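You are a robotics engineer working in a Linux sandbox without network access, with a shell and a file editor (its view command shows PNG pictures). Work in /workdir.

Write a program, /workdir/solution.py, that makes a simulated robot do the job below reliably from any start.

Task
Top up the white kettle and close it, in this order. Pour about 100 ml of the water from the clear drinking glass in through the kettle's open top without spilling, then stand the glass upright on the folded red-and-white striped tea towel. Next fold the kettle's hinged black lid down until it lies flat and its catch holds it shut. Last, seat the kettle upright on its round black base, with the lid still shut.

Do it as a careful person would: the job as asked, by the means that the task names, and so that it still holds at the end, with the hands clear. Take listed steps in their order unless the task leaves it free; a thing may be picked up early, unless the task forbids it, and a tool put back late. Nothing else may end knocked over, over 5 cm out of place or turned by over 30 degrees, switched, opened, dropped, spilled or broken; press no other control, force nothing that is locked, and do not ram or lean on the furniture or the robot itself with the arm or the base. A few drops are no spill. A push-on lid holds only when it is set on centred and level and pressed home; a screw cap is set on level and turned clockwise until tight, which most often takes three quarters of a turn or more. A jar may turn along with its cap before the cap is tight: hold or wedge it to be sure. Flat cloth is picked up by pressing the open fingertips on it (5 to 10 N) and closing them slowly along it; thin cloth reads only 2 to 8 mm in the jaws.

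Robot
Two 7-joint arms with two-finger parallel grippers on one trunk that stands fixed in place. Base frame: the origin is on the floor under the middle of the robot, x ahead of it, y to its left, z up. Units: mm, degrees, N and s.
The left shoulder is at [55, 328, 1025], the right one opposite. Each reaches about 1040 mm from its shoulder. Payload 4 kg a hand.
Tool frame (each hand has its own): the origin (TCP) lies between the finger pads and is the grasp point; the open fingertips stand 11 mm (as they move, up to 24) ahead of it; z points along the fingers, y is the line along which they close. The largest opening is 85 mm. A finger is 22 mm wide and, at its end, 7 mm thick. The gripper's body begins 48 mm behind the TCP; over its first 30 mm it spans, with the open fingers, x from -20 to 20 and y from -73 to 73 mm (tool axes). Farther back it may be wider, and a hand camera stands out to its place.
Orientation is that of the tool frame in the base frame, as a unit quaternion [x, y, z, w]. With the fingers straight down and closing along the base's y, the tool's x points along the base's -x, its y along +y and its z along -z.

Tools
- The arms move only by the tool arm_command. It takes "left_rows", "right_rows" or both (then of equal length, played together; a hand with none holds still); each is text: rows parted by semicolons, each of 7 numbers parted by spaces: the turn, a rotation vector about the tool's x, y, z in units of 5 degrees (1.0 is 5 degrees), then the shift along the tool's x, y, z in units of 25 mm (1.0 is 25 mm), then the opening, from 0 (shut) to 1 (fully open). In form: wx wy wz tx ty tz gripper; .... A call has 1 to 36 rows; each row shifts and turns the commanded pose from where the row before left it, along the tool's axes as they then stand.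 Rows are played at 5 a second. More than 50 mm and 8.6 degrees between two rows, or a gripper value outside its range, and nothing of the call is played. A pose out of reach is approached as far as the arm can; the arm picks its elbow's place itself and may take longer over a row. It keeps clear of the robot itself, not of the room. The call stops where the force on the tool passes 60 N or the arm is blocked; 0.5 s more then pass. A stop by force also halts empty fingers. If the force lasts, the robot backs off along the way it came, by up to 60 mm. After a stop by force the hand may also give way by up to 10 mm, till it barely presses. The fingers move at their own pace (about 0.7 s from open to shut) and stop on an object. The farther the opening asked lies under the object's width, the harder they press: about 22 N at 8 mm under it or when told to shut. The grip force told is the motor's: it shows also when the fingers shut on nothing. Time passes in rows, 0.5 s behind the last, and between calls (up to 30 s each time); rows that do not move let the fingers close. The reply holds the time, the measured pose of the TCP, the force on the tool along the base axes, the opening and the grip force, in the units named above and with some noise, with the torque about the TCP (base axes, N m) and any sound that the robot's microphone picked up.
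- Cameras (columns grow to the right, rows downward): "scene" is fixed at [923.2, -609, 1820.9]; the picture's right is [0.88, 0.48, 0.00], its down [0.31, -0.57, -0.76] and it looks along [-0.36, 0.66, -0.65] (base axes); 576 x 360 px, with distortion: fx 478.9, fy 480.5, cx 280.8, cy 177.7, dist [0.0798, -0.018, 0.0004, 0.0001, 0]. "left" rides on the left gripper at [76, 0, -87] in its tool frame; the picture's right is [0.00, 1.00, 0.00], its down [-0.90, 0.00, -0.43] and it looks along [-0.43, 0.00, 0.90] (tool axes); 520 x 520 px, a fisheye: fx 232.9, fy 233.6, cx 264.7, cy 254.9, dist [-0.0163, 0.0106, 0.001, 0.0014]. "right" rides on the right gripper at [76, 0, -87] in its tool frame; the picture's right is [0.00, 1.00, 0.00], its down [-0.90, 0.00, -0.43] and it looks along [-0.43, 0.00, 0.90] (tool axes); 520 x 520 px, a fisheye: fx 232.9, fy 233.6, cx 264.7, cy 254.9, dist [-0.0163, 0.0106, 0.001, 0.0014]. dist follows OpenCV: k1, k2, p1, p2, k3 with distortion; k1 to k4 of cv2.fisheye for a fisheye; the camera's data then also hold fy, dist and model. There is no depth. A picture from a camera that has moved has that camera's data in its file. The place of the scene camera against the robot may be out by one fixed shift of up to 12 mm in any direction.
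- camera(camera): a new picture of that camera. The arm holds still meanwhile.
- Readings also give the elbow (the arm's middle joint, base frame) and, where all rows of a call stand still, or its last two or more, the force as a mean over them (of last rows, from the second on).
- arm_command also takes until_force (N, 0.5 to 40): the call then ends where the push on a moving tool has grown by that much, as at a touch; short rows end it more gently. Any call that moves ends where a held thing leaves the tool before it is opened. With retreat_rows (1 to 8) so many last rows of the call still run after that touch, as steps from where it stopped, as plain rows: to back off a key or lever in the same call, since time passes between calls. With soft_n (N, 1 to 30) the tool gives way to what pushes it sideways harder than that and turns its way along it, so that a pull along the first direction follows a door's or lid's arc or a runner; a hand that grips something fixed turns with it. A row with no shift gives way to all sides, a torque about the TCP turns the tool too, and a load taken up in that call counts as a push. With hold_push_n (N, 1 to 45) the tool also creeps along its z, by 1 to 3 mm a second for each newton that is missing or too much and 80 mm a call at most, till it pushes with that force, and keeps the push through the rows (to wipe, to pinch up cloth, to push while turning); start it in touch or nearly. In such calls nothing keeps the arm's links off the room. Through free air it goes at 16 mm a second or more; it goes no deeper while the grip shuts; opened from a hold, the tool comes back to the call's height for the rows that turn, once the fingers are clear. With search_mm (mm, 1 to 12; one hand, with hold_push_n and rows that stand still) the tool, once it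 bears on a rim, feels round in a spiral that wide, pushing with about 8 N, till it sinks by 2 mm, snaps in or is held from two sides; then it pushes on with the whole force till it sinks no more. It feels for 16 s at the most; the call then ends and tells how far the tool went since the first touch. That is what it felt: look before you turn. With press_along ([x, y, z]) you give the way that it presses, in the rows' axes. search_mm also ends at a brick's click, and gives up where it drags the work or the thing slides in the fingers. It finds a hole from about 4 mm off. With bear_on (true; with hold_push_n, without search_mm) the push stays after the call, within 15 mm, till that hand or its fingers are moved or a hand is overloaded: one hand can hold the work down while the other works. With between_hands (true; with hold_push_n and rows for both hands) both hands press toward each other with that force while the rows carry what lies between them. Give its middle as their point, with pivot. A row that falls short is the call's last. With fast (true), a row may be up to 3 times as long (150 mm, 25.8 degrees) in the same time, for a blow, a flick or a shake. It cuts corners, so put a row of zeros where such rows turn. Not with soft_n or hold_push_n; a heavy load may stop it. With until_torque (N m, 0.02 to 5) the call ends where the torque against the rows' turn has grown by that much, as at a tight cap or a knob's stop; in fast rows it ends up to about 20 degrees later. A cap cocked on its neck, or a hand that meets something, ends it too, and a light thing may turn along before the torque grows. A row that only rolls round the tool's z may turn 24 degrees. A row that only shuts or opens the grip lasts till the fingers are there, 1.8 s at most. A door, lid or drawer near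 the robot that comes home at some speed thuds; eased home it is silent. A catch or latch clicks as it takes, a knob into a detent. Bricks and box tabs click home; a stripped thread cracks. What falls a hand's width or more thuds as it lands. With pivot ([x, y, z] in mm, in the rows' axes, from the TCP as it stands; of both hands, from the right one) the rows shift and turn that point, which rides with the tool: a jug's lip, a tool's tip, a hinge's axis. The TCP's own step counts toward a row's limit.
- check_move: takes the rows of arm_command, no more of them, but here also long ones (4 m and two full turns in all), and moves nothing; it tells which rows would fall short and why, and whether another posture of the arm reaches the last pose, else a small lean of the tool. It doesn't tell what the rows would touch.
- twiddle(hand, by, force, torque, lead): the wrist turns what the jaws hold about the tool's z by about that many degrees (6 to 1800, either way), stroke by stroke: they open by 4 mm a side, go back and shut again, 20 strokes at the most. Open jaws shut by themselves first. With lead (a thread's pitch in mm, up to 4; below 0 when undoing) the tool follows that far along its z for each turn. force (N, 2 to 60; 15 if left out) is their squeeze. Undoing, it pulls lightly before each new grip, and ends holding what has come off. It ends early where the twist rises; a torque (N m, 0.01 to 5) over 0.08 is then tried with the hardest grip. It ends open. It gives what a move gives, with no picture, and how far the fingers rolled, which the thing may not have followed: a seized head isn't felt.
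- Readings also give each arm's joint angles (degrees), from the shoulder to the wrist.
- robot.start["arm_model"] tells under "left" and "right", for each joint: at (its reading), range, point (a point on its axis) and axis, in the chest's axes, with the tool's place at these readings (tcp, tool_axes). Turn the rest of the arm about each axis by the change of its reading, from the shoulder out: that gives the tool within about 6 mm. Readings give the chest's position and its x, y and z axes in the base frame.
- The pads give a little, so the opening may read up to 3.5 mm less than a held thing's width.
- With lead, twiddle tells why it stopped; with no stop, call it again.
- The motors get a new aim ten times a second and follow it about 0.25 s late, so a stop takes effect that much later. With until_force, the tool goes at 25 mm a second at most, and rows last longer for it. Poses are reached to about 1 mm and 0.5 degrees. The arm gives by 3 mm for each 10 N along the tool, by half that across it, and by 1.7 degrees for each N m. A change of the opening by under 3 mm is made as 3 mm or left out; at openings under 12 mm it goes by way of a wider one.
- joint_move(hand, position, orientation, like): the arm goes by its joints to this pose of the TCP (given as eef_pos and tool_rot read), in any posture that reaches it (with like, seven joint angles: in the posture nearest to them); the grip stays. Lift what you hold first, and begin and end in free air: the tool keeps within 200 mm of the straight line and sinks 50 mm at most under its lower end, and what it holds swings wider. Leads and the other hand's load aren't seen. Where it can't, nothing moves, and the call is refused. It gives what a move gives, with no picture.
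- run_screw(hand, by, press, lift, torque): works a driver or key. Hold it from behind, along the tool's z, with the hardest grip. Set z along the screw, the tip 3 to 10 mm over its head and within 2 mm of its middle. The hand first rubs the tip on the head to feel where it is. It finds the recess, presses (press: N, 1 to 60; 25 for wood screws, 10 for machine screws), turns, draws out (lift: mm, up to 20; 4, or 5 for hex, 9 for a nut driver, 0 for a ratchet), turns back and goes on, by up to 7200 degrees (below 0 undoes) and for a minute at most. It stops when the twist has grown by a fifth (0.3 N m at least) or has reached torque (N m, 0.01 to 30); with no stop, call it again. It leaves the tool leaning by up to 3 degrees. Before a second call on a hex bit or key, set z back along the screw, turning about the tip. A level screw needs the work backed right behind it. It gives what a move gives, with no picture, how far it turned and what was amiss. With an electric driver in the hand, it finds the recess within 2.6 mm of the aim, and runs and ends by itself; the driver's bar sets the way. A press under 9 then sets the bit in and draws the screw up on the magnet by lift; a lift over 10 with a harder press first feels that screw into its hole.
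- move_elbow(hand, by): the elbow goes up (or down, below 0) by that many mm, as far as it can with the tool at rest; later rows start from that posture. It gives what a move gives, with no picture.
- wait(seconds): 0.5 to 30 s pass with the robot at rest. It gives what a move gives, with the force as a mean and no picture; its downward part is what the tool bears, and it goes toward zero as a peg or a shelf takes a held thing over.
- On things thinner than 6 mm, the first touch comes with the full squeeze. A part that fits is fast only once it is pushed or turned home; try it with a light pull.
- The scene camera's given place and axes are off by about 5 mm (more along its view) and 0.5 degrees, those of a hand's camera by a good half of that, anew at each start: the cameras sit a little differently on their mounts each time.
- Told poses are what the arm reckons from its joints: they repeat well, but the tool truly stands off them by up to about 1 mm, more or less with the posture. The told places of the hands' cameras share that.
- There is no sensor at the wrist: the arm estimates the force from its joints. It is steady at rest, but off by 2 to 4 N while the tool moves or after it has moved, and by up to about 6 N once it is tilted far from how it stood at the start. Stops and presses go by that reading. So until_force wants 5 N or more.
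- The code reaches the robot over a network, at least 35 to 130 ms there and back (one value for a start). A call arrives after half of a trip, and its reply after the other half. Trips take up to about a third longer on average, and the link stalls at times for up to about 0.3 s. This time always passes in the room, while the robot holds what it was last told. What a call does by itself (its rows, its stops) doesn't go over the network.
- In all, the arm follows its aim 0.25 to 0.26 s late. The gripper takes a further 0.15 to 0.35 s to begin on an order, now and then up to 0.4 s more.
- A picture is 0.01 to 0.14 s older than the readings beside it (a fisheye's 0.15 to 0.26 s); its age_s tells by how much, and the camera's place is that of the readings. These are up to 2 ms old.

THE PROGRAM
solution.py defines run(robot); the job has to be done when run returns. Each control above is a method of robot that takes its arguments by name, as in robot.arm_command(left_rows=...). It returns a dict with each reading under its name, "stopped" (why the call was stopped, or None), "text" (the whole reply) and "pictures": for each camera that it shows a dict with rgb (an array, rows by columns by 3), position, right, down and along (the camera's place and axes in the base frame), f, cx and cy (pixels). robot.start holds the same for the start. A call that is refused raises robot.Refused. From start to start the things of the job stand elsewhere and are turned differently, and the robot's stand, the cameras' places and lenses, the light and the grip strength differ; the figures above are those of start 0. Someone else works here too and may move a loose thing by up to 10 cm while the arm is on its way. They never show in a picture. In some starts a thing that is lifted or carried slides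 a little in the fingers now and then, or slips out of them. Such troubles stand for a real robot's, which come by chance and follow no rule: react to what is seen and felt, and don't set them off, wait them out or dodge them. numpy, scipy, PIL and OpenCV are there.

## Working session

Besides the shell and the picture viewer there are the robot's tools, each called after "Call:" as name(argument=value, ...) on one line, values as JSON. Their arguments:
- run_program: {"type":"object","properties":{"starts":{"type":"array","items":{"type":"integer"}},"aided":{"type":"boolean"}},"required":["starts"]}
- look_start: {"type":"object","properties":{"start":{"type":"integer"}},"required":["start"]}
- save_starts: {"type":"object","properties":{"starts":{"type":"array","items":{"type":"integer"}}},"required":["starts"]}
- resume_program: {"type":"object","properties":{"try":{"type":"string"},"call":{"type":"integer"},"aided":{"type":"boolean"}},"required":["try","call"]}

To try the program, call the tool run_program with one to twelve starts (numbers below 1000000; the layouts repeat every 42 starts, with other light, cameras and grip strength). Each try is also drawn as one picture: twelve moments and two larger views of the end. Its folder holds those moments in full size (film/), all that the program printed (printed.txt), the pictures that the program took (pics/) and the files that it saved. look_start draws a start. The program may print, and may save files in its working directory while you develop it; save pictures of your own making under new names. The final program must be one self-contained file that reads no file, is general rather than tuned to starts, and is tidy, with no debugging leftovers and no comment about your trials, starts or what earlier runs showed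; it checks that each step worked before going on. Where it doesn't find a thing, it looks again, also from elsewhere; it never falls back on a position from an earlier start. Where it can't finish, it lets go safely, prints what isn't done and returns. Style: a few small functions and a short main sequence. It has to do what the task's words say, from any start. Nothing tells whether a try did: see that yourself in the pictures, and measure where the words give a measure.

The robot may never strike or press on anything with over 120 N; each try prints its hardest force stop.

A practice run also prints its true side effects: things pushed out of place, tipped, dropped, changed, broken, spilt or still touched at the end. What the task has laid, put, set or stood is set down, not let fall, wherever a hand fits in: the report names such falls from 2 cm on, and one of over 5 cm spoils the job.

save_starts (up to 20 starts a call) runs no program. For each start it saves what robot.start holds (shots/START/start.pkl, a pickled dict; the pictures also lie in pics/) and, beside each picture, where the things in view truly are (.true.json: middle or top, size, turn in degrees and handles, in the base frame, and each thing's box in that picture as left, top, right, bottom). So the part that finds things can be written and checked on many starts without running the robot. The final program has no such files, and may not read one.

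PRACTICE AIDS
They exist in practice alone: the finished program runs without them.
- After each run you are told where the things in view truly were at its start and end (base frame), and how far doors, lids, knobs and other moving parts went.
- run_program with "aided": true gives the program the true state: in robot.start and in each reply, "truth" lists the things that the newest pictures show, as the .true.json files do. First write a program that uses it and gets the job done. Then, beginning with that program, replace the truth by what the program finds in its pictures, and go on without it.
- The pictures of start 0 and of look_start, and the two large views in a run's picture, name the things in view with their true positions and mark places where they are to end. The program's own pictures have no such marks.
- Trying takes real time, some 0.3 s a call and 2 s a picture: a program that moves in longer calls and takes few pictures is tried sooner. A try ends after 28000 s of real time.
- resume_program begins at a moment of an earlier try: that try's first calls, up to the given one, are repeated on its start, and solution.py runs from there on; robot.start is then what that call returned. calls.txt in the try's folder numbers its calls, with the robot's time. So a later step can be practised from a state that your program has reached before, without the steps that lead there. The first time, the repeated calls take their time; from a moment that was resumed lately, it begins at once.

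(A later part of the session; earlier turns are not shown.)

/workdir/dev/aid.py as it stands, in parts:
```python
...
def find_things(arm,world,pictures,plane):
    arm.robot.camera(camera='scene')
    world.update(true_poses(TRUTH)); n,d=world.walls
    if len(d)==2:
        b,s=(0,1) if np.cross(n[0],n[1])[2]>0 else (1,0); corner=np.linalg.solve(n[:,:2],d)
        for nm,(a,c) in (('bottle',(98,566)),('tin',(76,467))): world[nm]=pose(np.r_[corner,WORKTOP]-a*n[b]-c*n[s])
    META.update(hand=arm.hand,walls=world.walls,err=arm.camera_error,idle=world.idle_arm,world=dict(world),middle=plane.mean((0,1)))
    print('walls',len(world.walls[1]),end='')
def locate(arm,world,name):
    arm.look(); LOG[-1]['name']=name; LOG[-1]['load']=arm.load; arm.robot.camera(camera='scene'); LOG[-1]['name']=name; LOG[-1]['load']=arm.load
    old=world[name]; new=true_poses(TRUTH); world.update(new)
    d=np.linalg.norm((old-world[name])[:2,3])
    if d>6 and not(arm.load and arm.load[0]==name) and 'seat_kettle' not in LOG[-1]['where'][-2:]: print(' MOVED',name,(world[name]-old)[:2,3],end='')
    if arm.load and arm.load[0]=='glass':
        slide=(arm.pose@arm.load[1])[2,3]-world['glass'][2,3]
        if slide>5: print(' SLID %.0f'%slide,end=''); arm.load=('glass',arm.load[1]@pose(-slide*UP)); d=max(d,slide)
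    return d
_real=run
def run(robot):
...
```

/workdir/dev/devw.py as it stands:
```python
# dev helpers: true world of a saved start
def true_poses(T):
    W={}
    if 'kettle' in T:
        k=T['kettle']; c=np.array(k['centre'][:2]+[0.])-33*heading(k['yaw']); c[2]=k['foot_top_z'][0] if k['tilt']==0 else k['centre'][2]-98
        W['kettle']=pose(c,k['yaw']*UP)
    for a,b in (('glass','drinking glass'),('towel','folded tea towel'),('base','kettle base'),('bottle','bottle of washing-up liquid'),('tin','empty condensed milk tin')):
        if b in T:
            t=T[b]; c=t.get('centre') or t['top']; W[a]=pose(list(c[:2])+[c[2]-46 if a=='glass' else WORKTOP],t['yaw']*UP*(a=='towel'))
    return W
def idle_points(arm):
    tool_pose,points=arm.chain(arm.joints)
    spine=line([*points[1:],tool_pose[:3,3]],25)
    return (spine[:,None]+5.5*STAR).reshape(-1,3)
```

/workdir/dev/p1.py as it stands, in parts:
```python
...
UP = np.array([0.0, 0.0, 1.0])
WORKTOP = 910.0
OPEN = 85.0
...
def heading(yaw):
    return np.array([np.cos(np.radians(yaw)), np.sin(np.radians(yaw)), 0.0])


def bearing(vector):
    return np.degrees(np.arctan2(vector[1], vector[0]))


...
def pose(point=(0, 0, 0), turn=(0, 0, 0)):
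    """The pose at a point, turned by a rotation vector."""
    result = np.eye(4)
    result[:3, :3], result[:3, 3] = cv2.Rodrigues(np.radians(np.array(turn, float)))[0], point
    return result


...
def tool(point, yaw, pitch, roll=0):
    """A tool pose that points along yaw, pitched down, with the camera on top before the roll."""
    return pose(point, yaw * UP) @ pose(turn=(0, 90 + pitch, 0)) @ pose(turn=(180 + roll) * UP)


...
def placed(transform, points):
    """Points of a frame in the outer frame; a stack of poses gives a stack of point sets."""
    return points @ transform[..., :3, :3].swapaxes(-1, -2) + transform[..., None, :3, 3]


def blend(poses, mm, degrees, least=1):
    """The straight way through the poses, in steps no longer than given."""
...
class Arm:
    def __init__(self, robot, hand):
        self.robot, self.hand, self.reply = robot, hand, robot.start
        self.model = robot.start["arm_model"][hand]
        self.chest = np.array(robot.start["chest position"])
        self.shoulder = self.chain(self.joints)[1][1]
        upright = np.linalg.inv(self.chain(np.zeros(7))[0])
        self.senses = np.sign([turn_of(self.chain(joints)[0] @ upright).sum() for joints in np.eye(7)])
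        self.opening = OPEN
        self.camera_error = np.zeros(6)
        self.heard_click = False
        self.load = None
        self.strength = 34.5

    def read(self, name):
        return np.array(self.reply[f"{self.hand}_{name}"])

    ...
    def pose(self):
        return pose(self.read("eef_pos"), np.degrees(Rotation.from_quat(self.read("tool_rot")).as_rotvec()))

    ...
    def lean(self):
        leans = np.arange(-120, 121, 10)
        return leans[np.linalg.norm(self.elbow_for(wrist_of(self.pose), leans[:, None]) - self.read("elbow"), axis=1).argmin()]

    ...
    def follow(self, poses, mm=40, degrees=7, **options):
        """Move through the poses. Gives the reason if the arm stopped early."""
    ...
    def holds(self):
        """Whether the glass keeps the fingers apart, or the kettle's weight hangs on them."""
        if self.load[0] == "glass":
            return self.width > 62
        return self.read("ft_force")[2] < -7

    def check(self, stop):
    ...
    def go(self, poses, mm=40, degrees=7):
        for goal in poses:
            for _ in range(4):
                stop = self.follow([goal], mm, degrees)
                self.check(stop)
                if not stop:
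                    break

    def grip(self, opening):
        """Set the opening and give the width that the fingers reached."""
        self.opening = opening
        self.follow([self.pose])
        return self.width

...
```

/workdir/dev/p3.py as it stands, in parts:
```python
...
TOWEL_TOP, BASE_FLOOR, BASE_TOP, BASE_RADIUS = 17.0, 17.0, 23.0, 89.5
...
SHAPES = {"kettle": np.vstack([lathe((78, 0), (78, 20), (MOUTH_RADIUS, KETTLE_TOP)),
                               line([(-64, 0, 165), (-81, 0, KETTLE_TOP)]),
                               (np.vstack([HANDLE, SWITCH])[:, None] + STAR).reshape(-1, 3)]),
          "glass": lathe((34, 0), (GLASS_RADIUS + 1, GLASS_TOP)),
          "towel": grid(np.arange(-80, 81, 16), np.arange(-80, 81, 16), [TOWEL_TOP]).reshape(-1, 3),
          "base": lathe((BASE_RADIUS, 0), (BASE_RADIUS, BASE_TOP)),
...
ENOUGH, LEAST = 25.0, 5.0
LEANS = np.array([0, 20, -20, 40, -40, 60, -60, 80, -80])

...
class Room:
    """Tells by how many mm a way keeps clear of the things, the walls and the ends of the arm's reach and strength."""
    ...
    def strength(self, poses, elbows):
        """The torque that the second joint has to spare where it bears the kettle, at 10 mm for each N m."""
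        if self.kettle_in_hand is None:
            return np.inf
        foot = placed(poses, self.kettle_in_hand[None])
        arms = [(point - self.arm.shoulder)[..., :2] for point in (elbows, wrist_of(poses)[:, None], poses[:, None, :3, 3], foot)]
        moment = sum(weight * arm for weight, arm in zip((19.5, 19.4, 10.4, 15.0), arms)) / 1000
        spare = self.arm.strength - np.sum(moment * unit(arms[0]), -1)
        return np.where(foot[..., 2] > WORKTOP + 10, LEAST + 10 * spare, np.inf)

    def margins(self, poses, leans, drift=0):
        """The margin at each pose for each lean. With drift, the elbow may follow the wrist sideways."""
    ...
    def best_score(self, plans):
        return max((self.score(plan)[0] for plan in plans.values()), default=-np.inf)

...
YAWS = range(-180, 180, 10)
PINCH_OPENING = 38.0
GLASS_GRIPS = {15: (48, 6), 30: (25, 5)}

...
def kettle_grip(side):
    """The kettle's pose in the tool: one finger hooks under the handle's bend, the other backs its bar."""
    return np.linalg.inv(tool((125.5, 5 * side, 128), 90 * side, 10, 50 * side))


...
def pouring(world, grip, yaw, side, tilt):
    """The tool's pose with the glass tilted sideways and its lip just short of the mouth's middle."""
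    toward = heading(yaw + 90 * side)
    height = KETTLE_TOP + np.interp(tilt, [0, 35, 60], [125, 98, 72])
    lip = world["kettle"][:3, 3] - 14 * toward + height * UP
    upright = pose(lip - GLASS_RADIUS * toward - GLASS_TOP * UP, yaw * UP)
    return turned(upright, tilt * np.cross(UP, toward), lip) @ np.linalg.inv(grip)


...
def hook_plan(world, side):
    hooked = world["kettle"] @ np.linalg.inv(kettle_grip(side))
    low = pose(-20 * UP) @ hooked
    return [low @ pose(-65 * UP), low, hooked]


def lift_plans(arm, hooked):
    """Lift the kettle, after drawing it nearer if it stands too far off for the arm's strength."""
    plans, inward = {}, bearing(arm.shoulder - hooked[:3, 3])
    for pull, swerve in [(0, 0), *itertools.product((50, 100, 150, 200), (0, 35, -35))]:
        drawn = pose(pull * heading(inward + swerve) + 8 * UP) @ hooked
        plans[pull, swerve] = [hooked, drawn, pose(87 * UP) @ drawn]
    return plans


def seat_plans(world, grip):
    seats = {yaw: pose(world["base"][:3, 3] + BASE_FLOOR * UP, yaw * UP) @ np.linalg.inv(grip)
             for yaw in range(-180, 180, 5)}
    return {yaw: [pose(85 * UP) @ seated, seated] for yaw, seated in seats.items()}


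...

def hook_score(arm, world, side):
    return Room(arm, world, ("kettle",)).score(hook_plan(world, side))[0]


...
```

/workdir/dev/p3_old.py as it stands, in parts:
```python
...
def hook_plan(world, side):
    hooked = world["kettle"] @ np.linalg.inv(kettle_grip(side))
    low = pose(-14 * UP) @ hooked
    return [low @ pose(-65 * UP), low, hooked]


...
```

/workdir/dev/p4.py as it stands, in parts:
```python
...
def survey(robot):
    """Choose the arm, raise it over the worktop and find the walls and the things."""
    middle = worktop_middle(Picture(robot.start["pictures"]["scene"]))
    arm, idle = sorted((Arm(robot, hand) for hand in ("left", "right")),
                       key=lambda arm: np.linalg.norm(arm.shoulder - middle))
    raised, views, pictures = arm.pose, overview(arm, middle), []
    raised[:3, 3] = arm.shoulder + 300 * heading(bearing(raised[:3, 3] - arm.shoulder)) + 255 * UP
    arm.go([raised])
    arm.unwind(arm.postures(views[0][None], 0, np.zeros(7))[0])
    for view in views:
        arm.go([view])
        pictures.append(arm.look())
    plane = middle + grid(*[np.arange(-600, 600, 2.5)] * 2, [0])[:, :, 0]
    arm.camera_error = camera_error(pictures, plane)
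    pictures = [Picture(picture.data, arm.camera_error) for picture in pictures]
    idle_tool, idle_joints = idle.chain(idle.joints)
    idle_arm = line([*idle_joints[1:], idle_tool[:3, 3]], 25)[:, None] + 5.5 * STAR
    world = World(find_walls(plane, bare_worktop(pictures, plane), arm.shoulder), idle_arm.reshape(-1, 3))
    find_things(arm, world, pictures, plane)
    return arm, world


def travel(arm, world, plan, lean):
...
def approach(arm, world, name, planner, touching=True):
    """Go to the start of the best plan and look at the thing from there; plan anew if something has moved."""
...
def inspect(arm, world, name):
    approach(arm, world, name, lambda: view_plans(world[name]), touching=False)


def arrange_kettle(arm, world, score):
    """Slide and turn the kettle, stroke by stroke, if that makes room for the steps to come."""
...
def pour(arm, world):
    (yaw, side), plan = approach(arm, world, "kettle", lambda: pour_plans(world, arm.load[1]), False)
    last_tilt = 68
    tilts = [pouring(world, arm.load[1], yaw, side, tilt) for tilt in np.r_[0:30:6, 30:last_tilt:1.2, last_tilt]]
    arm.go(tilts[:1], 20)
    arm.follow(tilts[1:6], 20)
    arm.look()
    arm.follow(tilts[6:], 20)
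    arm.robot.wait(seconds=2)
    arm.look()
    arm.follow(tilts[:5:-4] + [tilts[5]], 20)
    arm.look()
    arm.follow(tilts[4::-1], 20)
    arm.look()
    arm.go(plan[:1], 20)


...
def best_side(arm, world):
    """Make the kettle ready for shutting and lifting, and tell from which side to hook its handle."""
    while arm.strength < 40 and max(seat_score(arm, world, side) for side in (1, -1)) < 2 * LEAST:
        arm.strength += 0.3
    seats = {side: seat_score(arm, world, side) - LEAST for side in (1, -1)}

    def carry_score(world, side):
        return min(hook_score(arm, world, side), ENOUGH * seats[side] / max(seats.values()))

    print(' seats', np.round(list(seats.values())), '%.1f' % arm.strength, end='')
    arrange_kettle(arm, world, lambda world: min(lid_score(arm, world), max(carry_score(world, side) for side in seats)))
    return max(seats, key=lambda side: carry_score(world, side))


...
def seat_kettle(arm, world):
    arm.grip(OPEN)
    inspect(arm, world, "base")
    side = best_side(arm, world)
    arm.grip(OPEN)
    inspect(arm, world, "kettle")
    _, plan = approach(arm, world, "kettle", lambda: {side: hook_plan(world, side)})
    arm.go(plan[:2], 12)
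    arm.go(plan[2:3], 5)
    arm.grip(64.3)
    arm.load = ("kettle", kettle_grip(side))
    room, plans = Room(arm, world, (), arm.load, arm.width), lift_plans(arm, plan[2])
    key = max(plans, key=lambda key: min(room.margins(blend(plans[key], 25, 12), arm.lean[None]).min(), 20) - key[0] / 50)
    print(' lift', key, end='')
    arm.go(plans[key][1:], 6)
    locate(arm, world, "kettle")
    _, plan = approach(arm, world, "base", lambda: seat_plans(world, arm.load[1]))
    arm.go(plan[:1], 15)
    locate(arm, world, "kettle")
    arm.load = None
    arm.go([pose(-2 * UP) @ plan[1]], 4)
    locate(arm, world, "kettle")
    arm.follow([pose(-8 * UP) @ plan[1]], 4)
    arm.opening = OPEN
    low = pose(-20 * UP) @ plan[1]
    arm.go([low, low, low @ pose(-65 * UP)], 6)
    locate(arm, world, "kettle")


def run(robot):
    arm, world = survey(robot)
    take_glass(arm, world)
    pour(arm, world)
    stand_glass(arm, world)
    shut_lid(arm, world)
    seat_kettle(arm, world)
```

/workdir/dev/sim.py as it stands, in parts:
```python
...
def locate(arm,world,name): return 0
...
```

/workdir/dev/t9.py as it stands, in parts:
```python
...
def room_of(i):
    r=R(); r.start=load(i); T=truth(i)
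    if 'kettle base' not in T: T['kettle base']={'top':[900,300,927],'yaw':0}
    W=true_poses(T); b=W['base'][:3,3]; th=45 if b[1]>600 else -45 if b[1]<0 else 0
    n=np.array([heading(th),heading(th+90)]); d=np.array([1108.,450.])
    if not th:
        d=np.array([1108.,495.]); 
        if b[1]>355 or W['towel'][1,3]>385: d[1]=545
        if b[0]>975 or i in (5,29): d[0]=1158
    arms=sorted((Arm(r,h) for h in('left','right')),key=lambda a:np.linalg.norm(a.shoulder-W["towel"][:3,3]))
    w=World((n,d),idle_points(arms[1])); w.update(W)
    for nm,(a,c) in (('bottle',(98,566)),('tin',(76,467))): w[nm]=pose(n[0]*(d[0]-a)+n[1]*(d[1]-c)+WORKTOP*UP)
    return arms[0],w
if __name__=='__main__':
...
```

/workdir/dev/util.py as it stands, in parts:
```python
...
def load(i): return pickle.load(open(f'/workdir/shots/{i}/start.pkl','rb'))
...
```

```bash
cd /workdir/dev; python - <<'E'
s=open('p1.py').read()
s=s.replace("        self.strength = 34.5\n","")
s=s.replace('''        """Whether the glass keeps the fingers apart, or the kettle's weight hangs on them."""
        if self.load[0] == "glass":
            return self.width > 62
        return self.read("ft_force")[2] < -7
''','''        """Whether the glass keeps the fingers apart; the hooked kettle does not tell in that way."""
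        return self.load[0] != "glass" or self.width > 62
''')
open('p1.py','w').write(s)
s=open('p3.py').read()
s=s.replace("LEANS = np.array","SHOULDER_TORQUE = 34.5\nLEANS = np.array")
s=s.replace("spare = self.arm.strength - np.sum","spare = SHOULDER_TORQUE - np.sum").replace("foot[..., 2] > WORKTOP + 10, LEAST","foot[..., 2] > WORKTOP + 35, LEAST")
s=s.replace("{15: (48, 6), 30: (25, 5)}","{15: (55, 6), 30: (32, 5)}")
s=s.replace("tool((125.5, 5 * side, 128), 90 * side, 10, 50 * side))","tool((125.5, 10 * side, 122), 90 * side, 10, 50 * side))")
s=s.replace("    low = pose(-20 * UP) @ hooked\n    return [low @ pose(-65 * UP), low, hooked]","    low = pose(-14 * UP) @ hooked\n    return [low @ pose(-70 * UP), low, hooked]")
s=s.replace('''        drawn = pose(pull * heading(inward + swerve) + 8 * UP) @ hooked
        plans[pull, swerve] = [hooked, drawn, pose(87 * UP) @ drawn]''','''        drawn = pose(pull * heading(inward + swerve)) @ hooked
        plans[pull, swerve] = [hooked, drawn, pose(95 * UP) @ drawn]''')
a=s.index("def seat_plans("); b=s.index("def hook_score(")
s=s[:a]+'''def seat_plans(arm, world, grip, short):
    """Come down short of a base that is too far off for the arm's strength, and go on just over its rim."""
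    base, plans = world["base"][:3, 3], {}
    inward = short * heading(bearing(arm.shoulder - base))
    for yaw in range(-180, 180, 5):
        seated = pose(base + BASE_FLOOR * UP, yaw * UP) @ np.linalg.inv(grip)
        plans[yaw] = [pose(shift) @ seated for shift in (inward + 85 * UP, inward + 14 * UP, 14 * UP, 0 * UP)]
    return plans


def seat_score(arm, world, grip):
    """How well the kettle can be seated with that grip, and how far short of the base it then comes down."""
    room = Room(arm, world, ("base",), ("kettle", grip), HOOK_OPENING)
    scores = {short: room.best_score(seat_plans(arm, world, grip, short)) for short in (0, 25, 50, 75)}
    return max((min(score, 15) - short / 10 - 50 * (score < LEAST + 2), short) for short, score in scores.items())


'''+s[b:]
s=s.replace("PINCH_OPENING = 38.0","PINCH_OPENING, HOOK_OPENING = 38.0, 60.0")
s=s.replace('''lip = world["kettle"][:3, 3] - 14 * toward''','''lip = world["kettle"][:3, 3] + 10 * toward''').replace("its lip just short of the mouth's middle","its lip just past the mouth's middle")
open('p3.py','w').write(s)
s=open('p4.py').read()
a=s.index("    while arm.strength < 40"); b=s.index("    arrange_kettle(arm, world, lambda world: min(lid_score")
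s=s[:a]+'''    seats = {side: seat_score(arm, world, kettle_grip(side))[0] for side in (1, -1)}

    def carry_score(world, side):
        return min(hook_score(arm, world, side), ENOUGH + 2 * (seats[side] - max(seats.values())))

    print(' seats', np.round(list(seats.values())), end='')
'''+s[b:]
a=s.index("    arm.grip(64.3)"); b=s.index("def run(robot)")
s=s[:a]+'''    arm.grip(HOOK_OPENING)
    arm.load = ("kettle", kettle_grip(side))
    room, plans = Room(arm, world, (), arm.load, arm.width), lift_plans(arm, plan[2])
    key = max(plans, key=lambda key: min(room.margins(blend(plans[key], 25, 12), arm.lean[None]).min(), 20) - key[0] / 50)
    print(' lift', key, end='')
    arm.go(plans[key][1:], 6)
    locate(arm, world, "kettle")
    short = seat_score(arm, world, arm.load[1])[1]
    print(' short', short, end='')
    yaw, plan = approach(arm, world, "base", lambda: seat_plans(arm, world, arm.load[1], short))
    locate(arm, world, "kettle")
    plan = seat_plans(arm, world, arm.load[1], short)[yaw]
    arm.go(plan[:2], 6)
    arm.go(plan[2:3], 4)
    locate(arm, world, "kettle")
    plan = seat_plans(arm, world, arm.load[1], short)[yaw]
    arm.go(plan[2:], 3)
    locate(arm, world, "kettle")
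    arm.load = None
    plan = hook_plan(world, side)
    arm.follow([pose(-5 * UP) @ arm.pose], 3)
    arm.opening = OPEN
    arm.go([plan[1], plan[1], plan[0]], 6)
    locate(arm, world, "kettle")
    inspect(arm, world, "base")


'''+s[b:]
s=s.replace("np.r_[0:30:6, 30:last_tilt:1.2, last_tilt]","np.r_[0:30:6, 30:last_tilt:2, last_tilt]")
s=s.replace("    find_things(arm, world, pictures, plane)\n","""    find_things(arm, world, pictures, plane)
    footprints = np.vstack([placed(world[name], SHAPES[name]) for name in world])
    world.walls = world.walls[0], np.maximum(world.walls[1], np.max(footprints @ world.walls[0].T, 0) + 2)
""")
open('p4.py','w').write(s)
s=open('devw.py').read()
s=s.replace("        W['kettle']=pose(c,k['yaw']*UP)\n","""        W['kettle']=pose(c,k['yaw']*UP); lid=T.get('kettle lid')
        if k['tilt'] and lid and lid['centre'][2]-k['centre'][2]<115:
            d=(np.array(lid['centre'])-k['centre'])@W['kettle'][:3,:3]; ty=np.degrees(np.arctan2(d[0],d[2])-np.arctan2(4.7-33,101)); tx=-np.degrees(np.arctan2(d[1],101))
            K=pose(k['centre'],k['yaw']*UP)@pose(turn=(tx,ty,0)); W['kettle']=K@pose((-33,0,-98))
""")
open('devw.py','w').write(s)
s=open('aid.py').read()
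s=s.replace("        if slide>5:","        if abs(slide)>4:").replace("d=max(d,slide)","d=max(d,abs(slide))")
s=s.replace("    return d\n","""    if arm.load and arm.load[0]=='kettle' and name=='kettle': arm.load=('kettle',np.linalg.inv(arm.pose)@world['kettle'])
    return d
""")
open('aid.py','w').write(s)
s=open('t9.py').read()
s=s.replace("    return arms[0],w","    w.walls=n,np.maximum(d,np.max(np.vstack([placed(w[k],SHAPES[k]) for k in w])@n.T,0)+2)\n    return arms[0],w")
open('t9.py','w').write(s)
E
(python sim.py $(seq 0 20) > o1.txt 2>&1 & python sim.py $(seq 21 41) > o2.txt 2>&1; wait); cat o1.txt o2.txt | sed 's/seats \[[^]]*\]//g; s/unwind//g' | cut -c1-200; cd ..; sh dev/mka.sh
```

```text
0  | | |  arrange [60. 90.]  [kettle 5 l0 m19] |  lift (0, 0) short 25 [base 130 l80 m17] | n142 dev1.0 t5
1  | [kettle (0, 1) l0 m12] | |  |  lift (150, 0) short 25 [base 130 l80 m22] | n101 dev1.2 t13
2 arrange [ 0. 75.]  | cannot cannot [kettle (50, -1) l20 m14] | |  |  lift (0, 0) short 0 [base -25 l0 m25] | n132 dev1.7 t9
3  | | |  |  lift (150, 35) short 0 [base -100 l80 m24] | n112 dev0.8 t3
4  | | |  |  lift (150, 35) short 0 [base -105 l60 m25] | n113 dev1.1 t3
5  | | |   |   lift (200, 0) short 25 [base -100 l80 m16] RANGE [  52.   83.   82.   40.  154.  -16. -184.] RANGE [  52.   83.   82.   40.  154.  -16. -184.] | n124 dev1.3 t4
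6  | | |  arrange [ 0. 60.]  |   lift (150, 35) short 25 [base -90 l80 m14] RANGE [  59.   80.   84.   70.  155.  -13. -186.] RANGE [  60.   83.   82.   44.  178.  -49. -212.] RANGE [  60.   83.   82.
7  | | |  |  lift (100, 35) short 25 [base -100 l60 m25] | n119 dev0.7 t3
8  | | |  arrange [60. 45.]  |  [kettle -1 l0 m10] lift (100, 35) short 75 [base 130 l80 m22] | n146 dev1.3 t7
9 arrange [ 0. 45.]  [glass 30 l0 m8] | | |  |  lift (0, 0) short 25 [base -105 l60 m25] | n145 dev1.4 t4
10  | | |  |  lift (0, 0) short 0 [base -140 l-60 m25] | n114 dev0.9 t3
11  | | |  |  [kettle -1 l0 m6] lift (100, 35) short 0 [base 135 l40 m25] | n96 dev0.1 t7
12  | | |  |  lift (50, 0) short 0 [base 125 l60 m25] | n102 dev0.5 t2
13  | | |  |  lift (200, 0) short 0 [base -100 l80 m25] | n107 dev0.9 t2
14 arrange [60. 15.]  | | |  |  lift (0, 0) short 25 [base 130 l80 m21] | n128 dev0.8 t4
15  | | |  |  lift (0, 0) short 0 [base -45 l0 m25] | n96 dev1.2 t3
16  | | |  |  lift (100, 0) short 0 [base -95 l80 m24] | n118 dev0.9 t2
17  | | |   |  lift (0, 0) short 0 [base 135 l20 m25] | n130 dev1.1 t3
18  | | |  |  lift (50, 0) short 25 [base -100 l80 m20] | n135 dev1.0 t3
19 arrange [180.  75.]  | | |  |  lift (0, 0) short 0 [base -100 l40 m25] | n153 dev0.6 t14
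20  | | |  |  lift (50, 0) short 0 [base -105 l60 m25] | n120 dev0.6 t3
21 arrange [60. 60.]  | | |  |  lift (0, 0) short 25 [base 130 l80 m14] | n143 dev1.3 t7
22  | | |   |  lift (0, 0) short 0 [base 165 l0 m25] | n127 dev1.2 t3
23 arrange [ 0. 30.]  | | |  |  lift (0, 0) short 0 [base -100 l80 m22] | n138 dev1.0 t3
24  | | |  |  lift (150, 0) short 50 [base -100 l60 m25] | n112 dev0.8 t2
25  | | |  |  lift (50, 0) short 25 [base 130 l80 m22] | n112 dev0.8 t2
26  | | |  |  lift (0, 0) short 0 [base -150 l-40 m25] | n107 dev0.8 t3
27 arrange [180.  90.] [kettle 48 l0 m17]  | | |  arrange [ 0. 60.]  [kettle 48 l0 m15] |   lift (0, 0) short 25 [base 130 l80 m22] | n191 dev1.2 t17
28  | | |   |   lift (100, 0) short 0 [base -95 l40 m25] | n119 dev0.9 t4
29  | | |  |  lift (100, 0) short 25 [base -100 l60 m25] | n119 dev0.9 t2
30 arrange [60. 75.] [kettle 1 l60 m20]  | | |  |  lift (0, 0) short 0 [base 115 l20 m25] | n125 dev1.2 t7
31  | | |  |  lift (100, 0) short 75 [base 170 l40 m12] | n103 dev1.1 t7
32  | | |  |  lift (100, 0) short 0 [base -100 l80 m18] | n107 dev1.0 t2
33  | | |  |  lift (150, 0) short 25 [base -100 l60 m25] | n114 dev0.9 t2
34 arrange [60. 15.]  | [kettle (20, 1) l0 m13] | |  |  lift (50, 0) short 25 [base 130 l80 m23] | n128 dev0.8 t15
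35  | | |  |  lift (150, 0) short 50 [base -95 l80 m19] | n112 dev1.0 t2
36  | | |  |  lift (0, 0) short 0 [base -145 l-40 m25] | n110 dev0.9 t3
37 arrange [120.  30.] [kettle 1 l0 m11]  | | |   |  lift (0, 0) short 0 [base -95 l80 m17] | n152 dev1.0 t8
38  | | |  arrange [ 0. 75.]  |   lift (150, 35) short 0 [base -85 l20 m25] | n156 dev1.3 t5
39  | | |  arrange [ 0. 60.]  |  lift (0, 0) short 0 [base 130 l80 m22] | n147 dev1.5 t4
40  | | |  |  lift (150, 0) short 0 [base -85 l20 m25] | n85 dev1.4 t3
41  | | |  |  lift (50, 0) short 50 [base -95 l80 m19] | n119 dev0.8 t3
```

Call:
run_program(starts=[0,8,35,13,6,10,11,31], aided=true)

```text
start 0: the program ran to its end; ended at 331 s after 231 calls; force stops 0; side effects: none; picture: runs/025_start0/film.png
truly, at the start (base frame, mm): drinking glass middle [615.0, -91.0, 956.0], turned 109.0 degrees; kettle middle [823.0, 133.0, 1008.0], turned -12.0 degrees; folded tea towel middle [562.0, 224.0, 918.0], turned 54.0 degrees; kettle lid middle [844.0, 129.0, 1166.0], turned to 81.8 degrees (shut 0.0, open 82.0); kettle base top [959.0, 317.0, 927.0], turned -64.0 degrees
truly, at the end (base frame, mm): drinking glass middle [564.0, 220.0, 973.0], turned 122.0 degrees; kettle middle [946.0, 334.0, 1029.0], turned 120.0 degrees; folded tea towel middle [562.0, 224.0, 918.0], turned 54.0 degrees; kettle lid middle [953.0, 307.0, 1129.0], turned to -0.0 degrees (shut 0.0, open 82.0); kettle base middle [970.0, 302.0, 921.0], turned 23.0 degrees; kettle base cord middle [1014.0, 258.0, 958.0]; kettle base plug middle [1088.0, 140.0, 1080.0], turned -90.0 degrees; top kitchen unit drawer middle [725.0, 199.0, 787.0], slid to 0.0 (shut 0.0, open 475.0); empty condensed milk tin middle [1030.0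, 30.0, 951.0], turned -180.0 degrees; washing-up liquid cap middle [1008.0, -69.0, 1091.0], turned -90.0 degrees; bottle of washing-up liquid middle [1008.0, -69.0, 1002.0], turned -90.0 degrees; second kitchen unit drawer middle [725.0, 199.0, 642.0], slid to 0.0 (shut 0.0, open 475.0)
truly, parts that move: kettle lid turns from 0 (shut) to 82 (open) degrees: 81.8 at the start, -0 to 81.9 on the way, -0 at the end; kettle switch turns from 0 (shut) to 14 (open) degrees: 0 at the start, 0 to 0 on the way, 0 at the end; top kitchen unit drawer slides from 0 (shut) to 475 (open) mm: 0 at the start, 0 to 0 on the way, 0 at the end; second kitchen unit drawer slides from 0 (shut) to 475 (open) mm: 0 at the start, 0 to 0 on the way, 0 at the end
walls 2 unwind seats [10. 12.] arrange [60. 90.] unwind MOVED kettle [-29.1   6.7] [kettle 5 l0 m19] MOVED kettle [-29.6   8.4] [130 click] seats [10. 12.] lift (0, 0) short 25 [base 125 l80 m18] END [-0.8  6.1] z 4.0 tilt 4

start 8: the program ran to its end; ended at 202 s after 144 calls; force stops 0; side effects: none; picture: runs/025_start8/film.png
truly, at the start (base frame, mm): drinking glass middle [676.0, 146.0, 956.0], turned -49.0 degrees; kettle middle [893.0, 94.0, 1008.0], turned 7.0 degrees; folded tea towel middle [625.0, 324.0, 918.0], turned 100.0 degrees; kettle lid middle [915.0, 97.0, 1166.0], turned to 81.8 degrees (shut 0.0, open 82.0); kettle base top [1003.0, 325.0, 927.0], turned -87.0 degrees
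truly, at the end (base frame, mm): drinking glass middle [624.0, 323.0, 973.0], turned -49.0 degrees; kettle middle [824.0, 136.0, 1008.0], turned 52.0 degrees; folded tea towel middle [625.0, 324.0, 918.0], turned 100.0 degrees; kettle lid middle [806.0, 115.0, 1109.0], turned to -0.0 degrees (shut 0.0, open 82.0); kettle base top [1003.0, 325.0, 927.0], turned -87.0 degrees; kettle switch middle [914.0, 96.0, 932.0], turned to 0.0 degrees (shut 0.0, open 14.0); top kitchen unit drawer middle [775.0, 199.0, 787.0], slid to 0.0 (shut 0.0, open 475.0); second kitchen unit drawer middle [775.0, 199.0, 642.0], slid to 0.0 (shut 0.0, open 475.0); kettle base middle [1003.0, 325.0, 921.0], turned 3.0 degrees; empty condensed milk tin middle [1080.0, 30.0, 951.0], turned -180.0 degrees; washing-up liquid cap middle [1058.0, -69.0, 1091.0], turned -90.0 degrees; bottle of washing-up liquid middle [1058.0, -69.0, 1002.0], turned -90.0 degrees; kettle base cord middle [1066.0, 272.0, 973.0]
truly, parts that move: kettle lid turns from 0 (shut) to 82 (open) degrees: 81.8 at the start, -0 to 81.9 on the way, -0 at the end; top kitchen unit drawer slides from 0 (shut) to 475 (open) mm: 0 at the start, 0 to 0 on the way, 0 at the end; kettle switch turns from 0 (shut) to 14 (open) degrees: 0 at the start, 0 to 0 on the way, 0 at the end; second kitchen unit drawer slides from 0 (shut) to 475 (open) mm: 0 at the start, 0 to 0 on the way, 0 at the end
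walls 2 unwind SLID 5 seats [-56.   8.] arrange [60. 45.] unwind MOVED kettle [-56.6  20. ] [126 click] seats [-56.   8.] FAILED Unfinished('there is no clear way to the kettle') ['seat_kettle', 'approach'] END [-199.3 -215. ] z -17.0 tilt 0

start 35: the program ran to its end; ended at 255 s after 182 calls; force stops 0; side effects: none; picture: runs/025_start35/film.png
truly, at the start (base frame, mm): drinking glass middle [610.0, -55.0, 956.0], turned 144.0 degrees; kettle middle [861.0, 76.0, 1008.0], turned -89.0 degrees; folded tea towel middle [591.0, 442.0, 918.0], turned -112.0 degrees; kettle lid middle [862.0, 54.0, 1166.0], turned to 81.8 degrees (shut 0.0, open 82.0); kettle base top [953.0, 375.0, 927.0], turned -83.0 degrees
truly, at the end (base frame, mm): drinking glass middle [591.0, 442.0, 973.0], turned 154.0 degrees; kettle middle [963.0, 351.0, 1030.0], turned -92.0 degrees; folded tea towel middle [591.0, 442.0, 918.0], turned -112.0 degrees; kettle lid middle [972.0, 381.0, 1130.0], turned to -0.0 degrees (shut 0.0, open 82.0); kettle switch middle [861.0, 329.0, 962.0], turned to 0.0 degrees (shut 0.0, open 14.0); kettle base middle [993.0, 390.0, 921.0], turned -10.0 degrees; kettle base cord middle [1049.0, 328.0, 966.0]; kettle base plug middle [1088.0, 190.0, 1080.0], turned -90.0 degrees; top kitchen unit drawer middle [725.0, 249.0, 787.0], slid to 0.0 (shut 0.0, open 475.0); empty condensed milk tin middle [1030.0, 80.0, 951.0], turned -180.0 degrees; washing-up liquid cap middle [1008.0, -19.0, 1091.0], turned -90.0 degrees; bottle of washing-up liquid middle [1008.0, -19.0, 1002.0], turned -90.0 degrees; second kitchen unit drawer middle [725.0, 249.0, 642.0], slid to 0.0 (shut 0.0, open 475.0)
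truly, parts that move: kettle lid turns from 0 (shut) to 82 (open) degrees: 81.8 at the start, -0 to 81.8 on the way, -0 at the end; kettle switch turns from 0 (shut) to 14 (open) degrees: 0 at the start, 0 to 0 on the way, 0 at the end; top kitchen unit drawer slides from 0 (shut) to 475 (open) mm: 0 at the start, 0 to 0 on the way, 0 at the end; second kitchen unit drawer slides from 0 (shut) to 475 (open) mm: 0 at the start, 0 to 0 on the way, 0 at the end; tap spout turns from 0 (shut) to 60 (open) degrees: 0 at the start, 0 to 0 on the way, 0 at the end
walls 2 unwind seats [10. 12.] [105 click] seats [10. 12.] lift (150, 0) short 50 [base -95 l80 m22] END [-36.6  -7.8] z 5.0 tilt 4

start 13: the program ran to its end; ended at 222 s after 147 calls; force stops 0; side effects: none; picture: runs/025_start13/film.png
truly, at the start (base frame, mm): drinking glass middle [656.0, -9.0, 956.0], turned 131.0 degrees; kettle middle [862.0, -67.0, 1008.0], turned -100.0 degrees; folded tea towel middle [606.0, 317.0, 918.0], turned 131.0 degrees; kettle lid middle [859.0, -88.0, 1166.0], turned to 81.8 degrees (shut 0.0, open 82.0); kettle base top [889.0, 242.0, 927.0], turned 120.0 degrees
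truly, at the end (base frame, mm): drinking glass middle [607.0, 318.0, 973.0], turned 131.0 degrees; kettle middle [768.0, -28.0, 1008.0], turned -166.0 degrees; folded tea towel middle [606.0, 317.0, 918.0], turned 132.0 degrees; kettle lid middle [795.0, -22.0, 1109.0], turned to -0.0 degrees (shut 0.0, open 82.0); kettle base top [889.0, 242.0, 927.0], turned 120.0 degrees; kettle base plug middle [1088.0, 140.0, 1080.0], turned -90.0 degrees; kettle base middle [889.0, 242.0, 921.0], turned -150.0 degrees; kettle base cord middle [998.0, 105.0, 958.0]; kettle switch middle [720.0, 59.0, 932.0], turned to 0.0 degrees (shut 0.0, open 14.0)
truly, parts that move: kettle lid turns from 0 (shut) to 82 (open) degrees: 81.8 at the start, -0 to 81.8 on the way, -0 at the end; kettle switch turns from 0 (shut) to 14 (open) degrees: 0 at the start, 0 to 0 on the way, 0 at the end; top kitchen unit drawer slides from 0 (shut) to 475 (open) mm: 0 at the start, 0 to 0 on the way, 0 at the end; second kitchen unit drawer slides from 0 (shut) to 475 (open) mm: 0 at the start, 0 to 0 on the way, 0 at the end; tap spout turns from 0 (shut) to 60 (open) degrees: 0 at the start, 0 to 0 on the way, 0 at the end; tap lever turns from 0 (shut) to 40 (open) degrees: -0 at the start, -0 to -0 on the way, -0 at the end
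walls 2 unwind SLID -5 seats [15. 15.] [103 click] seats [15. 15.] lift (200, 0) short 0 [base -165 l0 m25] FAILED Unfinished('the arm stopped: stopped in row 26 (left hand): the arm was blocked (upper arm on something outside); the commanded po ['seat_kettle', 'go', 'check'] END [ -89. -262.] z -17.0 tilt 0

start 6: the program ran to its end; ended at 301 s after 199 calls; force stops 1, the hardest at 60 N; side effects: none; picture: runs/025_start6/film.png
truly, at the start (base frame, mm): drinking glass middle [578.0, -30.0, 956.0], turned 70.0 degrees; kettle middle [781.0, 143.0, 1008.0], turned 2.0 degrees; folded tea towel middle [705.0, 362.0, 918.0], turned 129.0 degrees; kettle lid middle [803.0, 144.0, 1166.0], turned to 81.8 degrees (shut 0.0, open 82.0); kettle base top [926.0, 457.0, 927.0], turned -180.0 degrees
truly, at the end (base frame, mm): drinking glass middle [705.0, 362.0, 973.0], turned 80.0 degrees; kettle middle [716.0, 59.0, 1008.0], turned -138.0 degrees; folded tea towel middle [705.0, 362.0, 918.0], turned 129.0 degrees; kettle lid middle [737.0, 77.0, 1109.0], turned to -0.0 degrees (shut 0.0, open 82.0); kettle base top [926.0, 457.0, 927.0], turned -180.0 degrees; kettle base middle [926.0, 457.0, 921.0], turned -90.0 degrees; kettle base plug middle [1088.0, 190.0, 1080.0], turned -90.0 degrees; kettle base cord middle [1051.0, 301.0, 951.0]
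truly, parts that move: kettle lid turns from 0 (shut) to 82 (open) degrees: 81.8 at the start, -0 to 81.9 on the way, -0 at the end; kettle switch turns from 0 (shut) to 14 (open) degrees: 0 at the start, 0 to 0 on the way, 0 at the end; top kitchen unit drawer slides from 0 (shut) to 475 (open) mm: 0 at the start, 0 to 0 on the way, 0 at the end; second kitchen unit drawer slides from 0 (shut) to 475 (open) mm: 0 at the start, 0 to 0 on the way, 0 at the end; tap spout turns from 0 (shut) to 60 (open) degrees: 0 at the start, 0 to 0 on the way, 0 at the end
walls 2 unwind seats [ 12. -69.] arrange [ 0. 60.] unwind [137 click] seats [ 12. -69.] unwind lift (150, 35) short 0 cannot [base -155 l20 m14] FAILED Unfinished('the arm stopped: stopped in row 34 (left hand): the force on the tool passed its limit at 60 N (the readings are from  ['seat_kettle', 'go', 'check'] END [-185.5 -375.9] z -17.0 tilt 0

start 10: the program ran to its end; ended at 229 s after 176 calls; force stops 0; side effects: none; picture: runs/025_start10/film.png
truly, at the start (base frame, mm): drinking glass middle [453.0, -473.0, 956.0], turned 138.0 degrees; kettle middle [638.0, -555.0, 1008.0], turned -147.0 degrees; folded tea towel middle [593.0, -257.0, 918.0], turned 89.0 degrees; kettle lid middle [620.0, -567.0, 1166.0], turned to 81.8 degrees (shut 0.0, open 82.0); kettle base top [903.0, -444.0, 927.0], turned -46.0 degrees; tap spout middle [366.0, -978.0, 1182.0], turned to 0.0 degrees (shut 0.0, open 60.0); sponge middle [255.0, -863.0, 756.0]
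truly, at the end (base frame, mm): drinking glass middle [594.0, -258.0, 973.0], turned 42.0 degrees; kettle middle [878.0, -470.0, 1029.0], turned -146.0 degrees; folded tea towel middle [593.0, -257.0, 918.0], turned 89.0 degrees; kettle lid middle [907.0, -455.0, 1128.0], turned to -0.0 degrees (shut 0.0, open 82.0); kettle base top [900.0, -454.0, 927.0], turned -43.0 degrees; kettle switch middle [801.0, -403.0, 956.0], turned to 0.0 degrees (shut 0.0, open 14.0); kettle base middle [900.0, -454.0, 921.0], turned 47.0 degrees; kettle base cord middle [853.0, -531.0, 959.0]; top kitchen unit drawer middle [653.0, -372.0, 787.0], slid to 0.0 (shut 0.0, open 475.0); kettle base plug middle [868.0, -670.0, 1080.0], turned -135.0 degrees; empty condensed milk tin middle [750.0, -707.0, 951.0], turned 135.0 degrees; second kitchen unit drawer middle [653.0, -372.0, 642.0], slid to 0.0 (shut 0.0, open 475.0); washing-up liquid cap middle [664.0, -762.0, 1091.0], turned -135.0 degrees; bottle of washing-up liquid middle [664.0, -762.0, 1002.0], turned -135.0 degrees
truly, parts that move: kettle lid turns from 0 (shut) to 82 (open) degrees: 81.8 at the start, -0 to 81.8 on the way, -0 at the end; tap spout turns from 0 (shut) to 60 (open) degrees: 0 at the start, 0 to 0 on the way, 0 at the end; kettle switch turns from 0 (shut) to 14 (open) degrees: 0 at the start, 0 to 0 on the way, 0 at the end; top kitchen unit drawer slides from 0 (shut) to 475 (open) mm: 0 at the start, 0 to 0 on the way, 0 at the end; second kitchen unit drawer slides from 0 (shut) to 475 (open) mm: 0 at the start, 0 to 0 on the way, 0 at the end
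walls 2 unwind SLID -7 seats [15. 15.] [103 click] seats [15. 15.] lift (0, 0) short 0 [base -145 l-60 m25] END [-0.3  3.1] z 4.0 tilt 3

start 11: the program ran to its end; ended at 154 s after 109 calls; force stops 0; side effects: none; picture: runs/025_start11/film.png
truly, at the start (base frame, mm): drinking glass middle [670.0, -66.0, 956.0], turned 63.0 degrees; kettle middle [840.0, 53.0, 1008.0], turned 97.0 degrees; folded tea towel middle [556.0, 152.0, 918.0], turned 6.0 degrees; kettle lid middle [837.0, 75.0, 1166.0], turned to 81.8 degrees (shut 0.0, open 82.0); kettle base top [880.0, 346.0, 927.0], turned 89.0 degrees
truly, at the end (base frame, mm): drinking glass middle [555.0, 151.0, 973.0], turned 62.0 degrees; kettle middle [840.0, 53.0, 1008.0], turned 97.0 degrees; folded tea towel middle [556.0, 152.0, 918.0], turned 6.0 degrees; kettle lid middle [843.0, 25.0, 1109.0], turned to -0.0 degrees (shut 0.0, open 82.0); kettle base top [880.0, 346.0, 927.0], turned 89.0 degrees; kettle switch middle [934.0, 88.0, 932.0], turned to 0.0 degrees (shut 0.0, open 14.0); top kitchen unit drawer middle [725.0, 199.0, 787.0], slid to 0.0 (shut 0.0, open 475.0); washing-up liquid cap middle [1008.0, -69.0, 1091.0], turned -90.0 degrees; bottle of washing-up liquid middle [1008.0, -69.0, 1002.0], turned -90.0 degrees; kettle base cord middle [957.0, 176.0, 968.0]; empty condensed milk tin middle [1030.0, 30.0, 951.0], turned -180.0 degrees
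truly, parts that move: kettle lid turns from 0 (shut) to 82 (open) degrees: 81.8 at the start, -0 to 81.8 on the way, -0 at the end; kettle switch turns from 0 (shut) to 14 (open) degrees: 0 at the start, 0 to 0 on the way, 0 at the end; top kitchen unit drawer slides from 0 (shut) to 475 (open) mm: 0 at the start, 0 to 0 on the way, 0 at the end; second kitchen unit drawer slides from 0 (shut) to 475 (open) mm: 0 at the start, 0 to 0 on the way, 0 at the end; tap spout turns from 0 (shut) to 60 (open) degrees: 0 at the start, 0 to 0 on the way, 0 at the end
walls 2 unwind seats [15. 15.] [92 click] seats [15. 15.] FAILED Unfinished('there is no clear way to the kettle') ['seat_kettle', 'approach'] END [ -36.  -325.8] z -17.0 tilt 0

start 31: the program ran to its end; ended at 214 s after 148 calls; force stops 0; side effects: none; picture: runs/025_start31/film.png
truly, at the start (base frame, mm): drinking glass middle [687.0, 63.0, 956.0], turned 147.0 degrees; kettle middle [879.0, 109.0, 1008.0], turned 92.0 degrees; folded tea towel middle [612.0, 436.0, 918.0], turned 98.0 degrees; kettle lid middle [877.0, 131.0, 1166.0], turned to 81.8 degrees (shut 0.0, open 82.0); kettle base top [921.0, 426.0, 927.0], turned 176.0 degrees
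truly, at the end (base frame, mm): drinking glass middle [612.0, 438.0, 973.0], turned 158.0 degrees; kettle middle [838.0, 164.0, 1008.0], turned 144.0 degrees; folded tea towel middle [612.0, 436.0, 918.0], turned 98.0 degrees; kettle lid middle [860.0, 147.0, 1109.0], turned to -0.0 degrees (shut 0.0, open 82.0); kettle base middle [921.0, 426.0, 921.0], turned -94.0 degrees
truly, parts that move: kettle lid turns from 0 (shut) to 82 (open) degrees: 81.8 at the start, -0 to 81.8 on the way, -0 at the end; top kitchen unit drawer slides from 0 (shut) to 475 (open) mm: 0 at the start, 0 to 0 on the way, 0 at the end; kettle switch turns from 0 (shut) to 14 (open) degrees: 0 at the start, 0 to 0 on the way, 0 at the end; second kitchen unit drawer slides from 0 (shut) to 475 (open) mm: 0 at the start, 0 to 0 on the way, 0 at the end; tap spout turns from 0 (shut) to 60 (open) degrees: 0 at the start, 0 to 0 on the way, 0 at the end
walls 2 unwind seats [ 12. -53.] [92 click] seats [ 12. -53.] lift (100, 0) short 0 [base -165 l60 m25] FAILED Unfinished('the arm stopped: out of reach') ['seat_kettle', 'go', 'check'] END [ -56.3 -281.4] z -17.0 tilt 0
```

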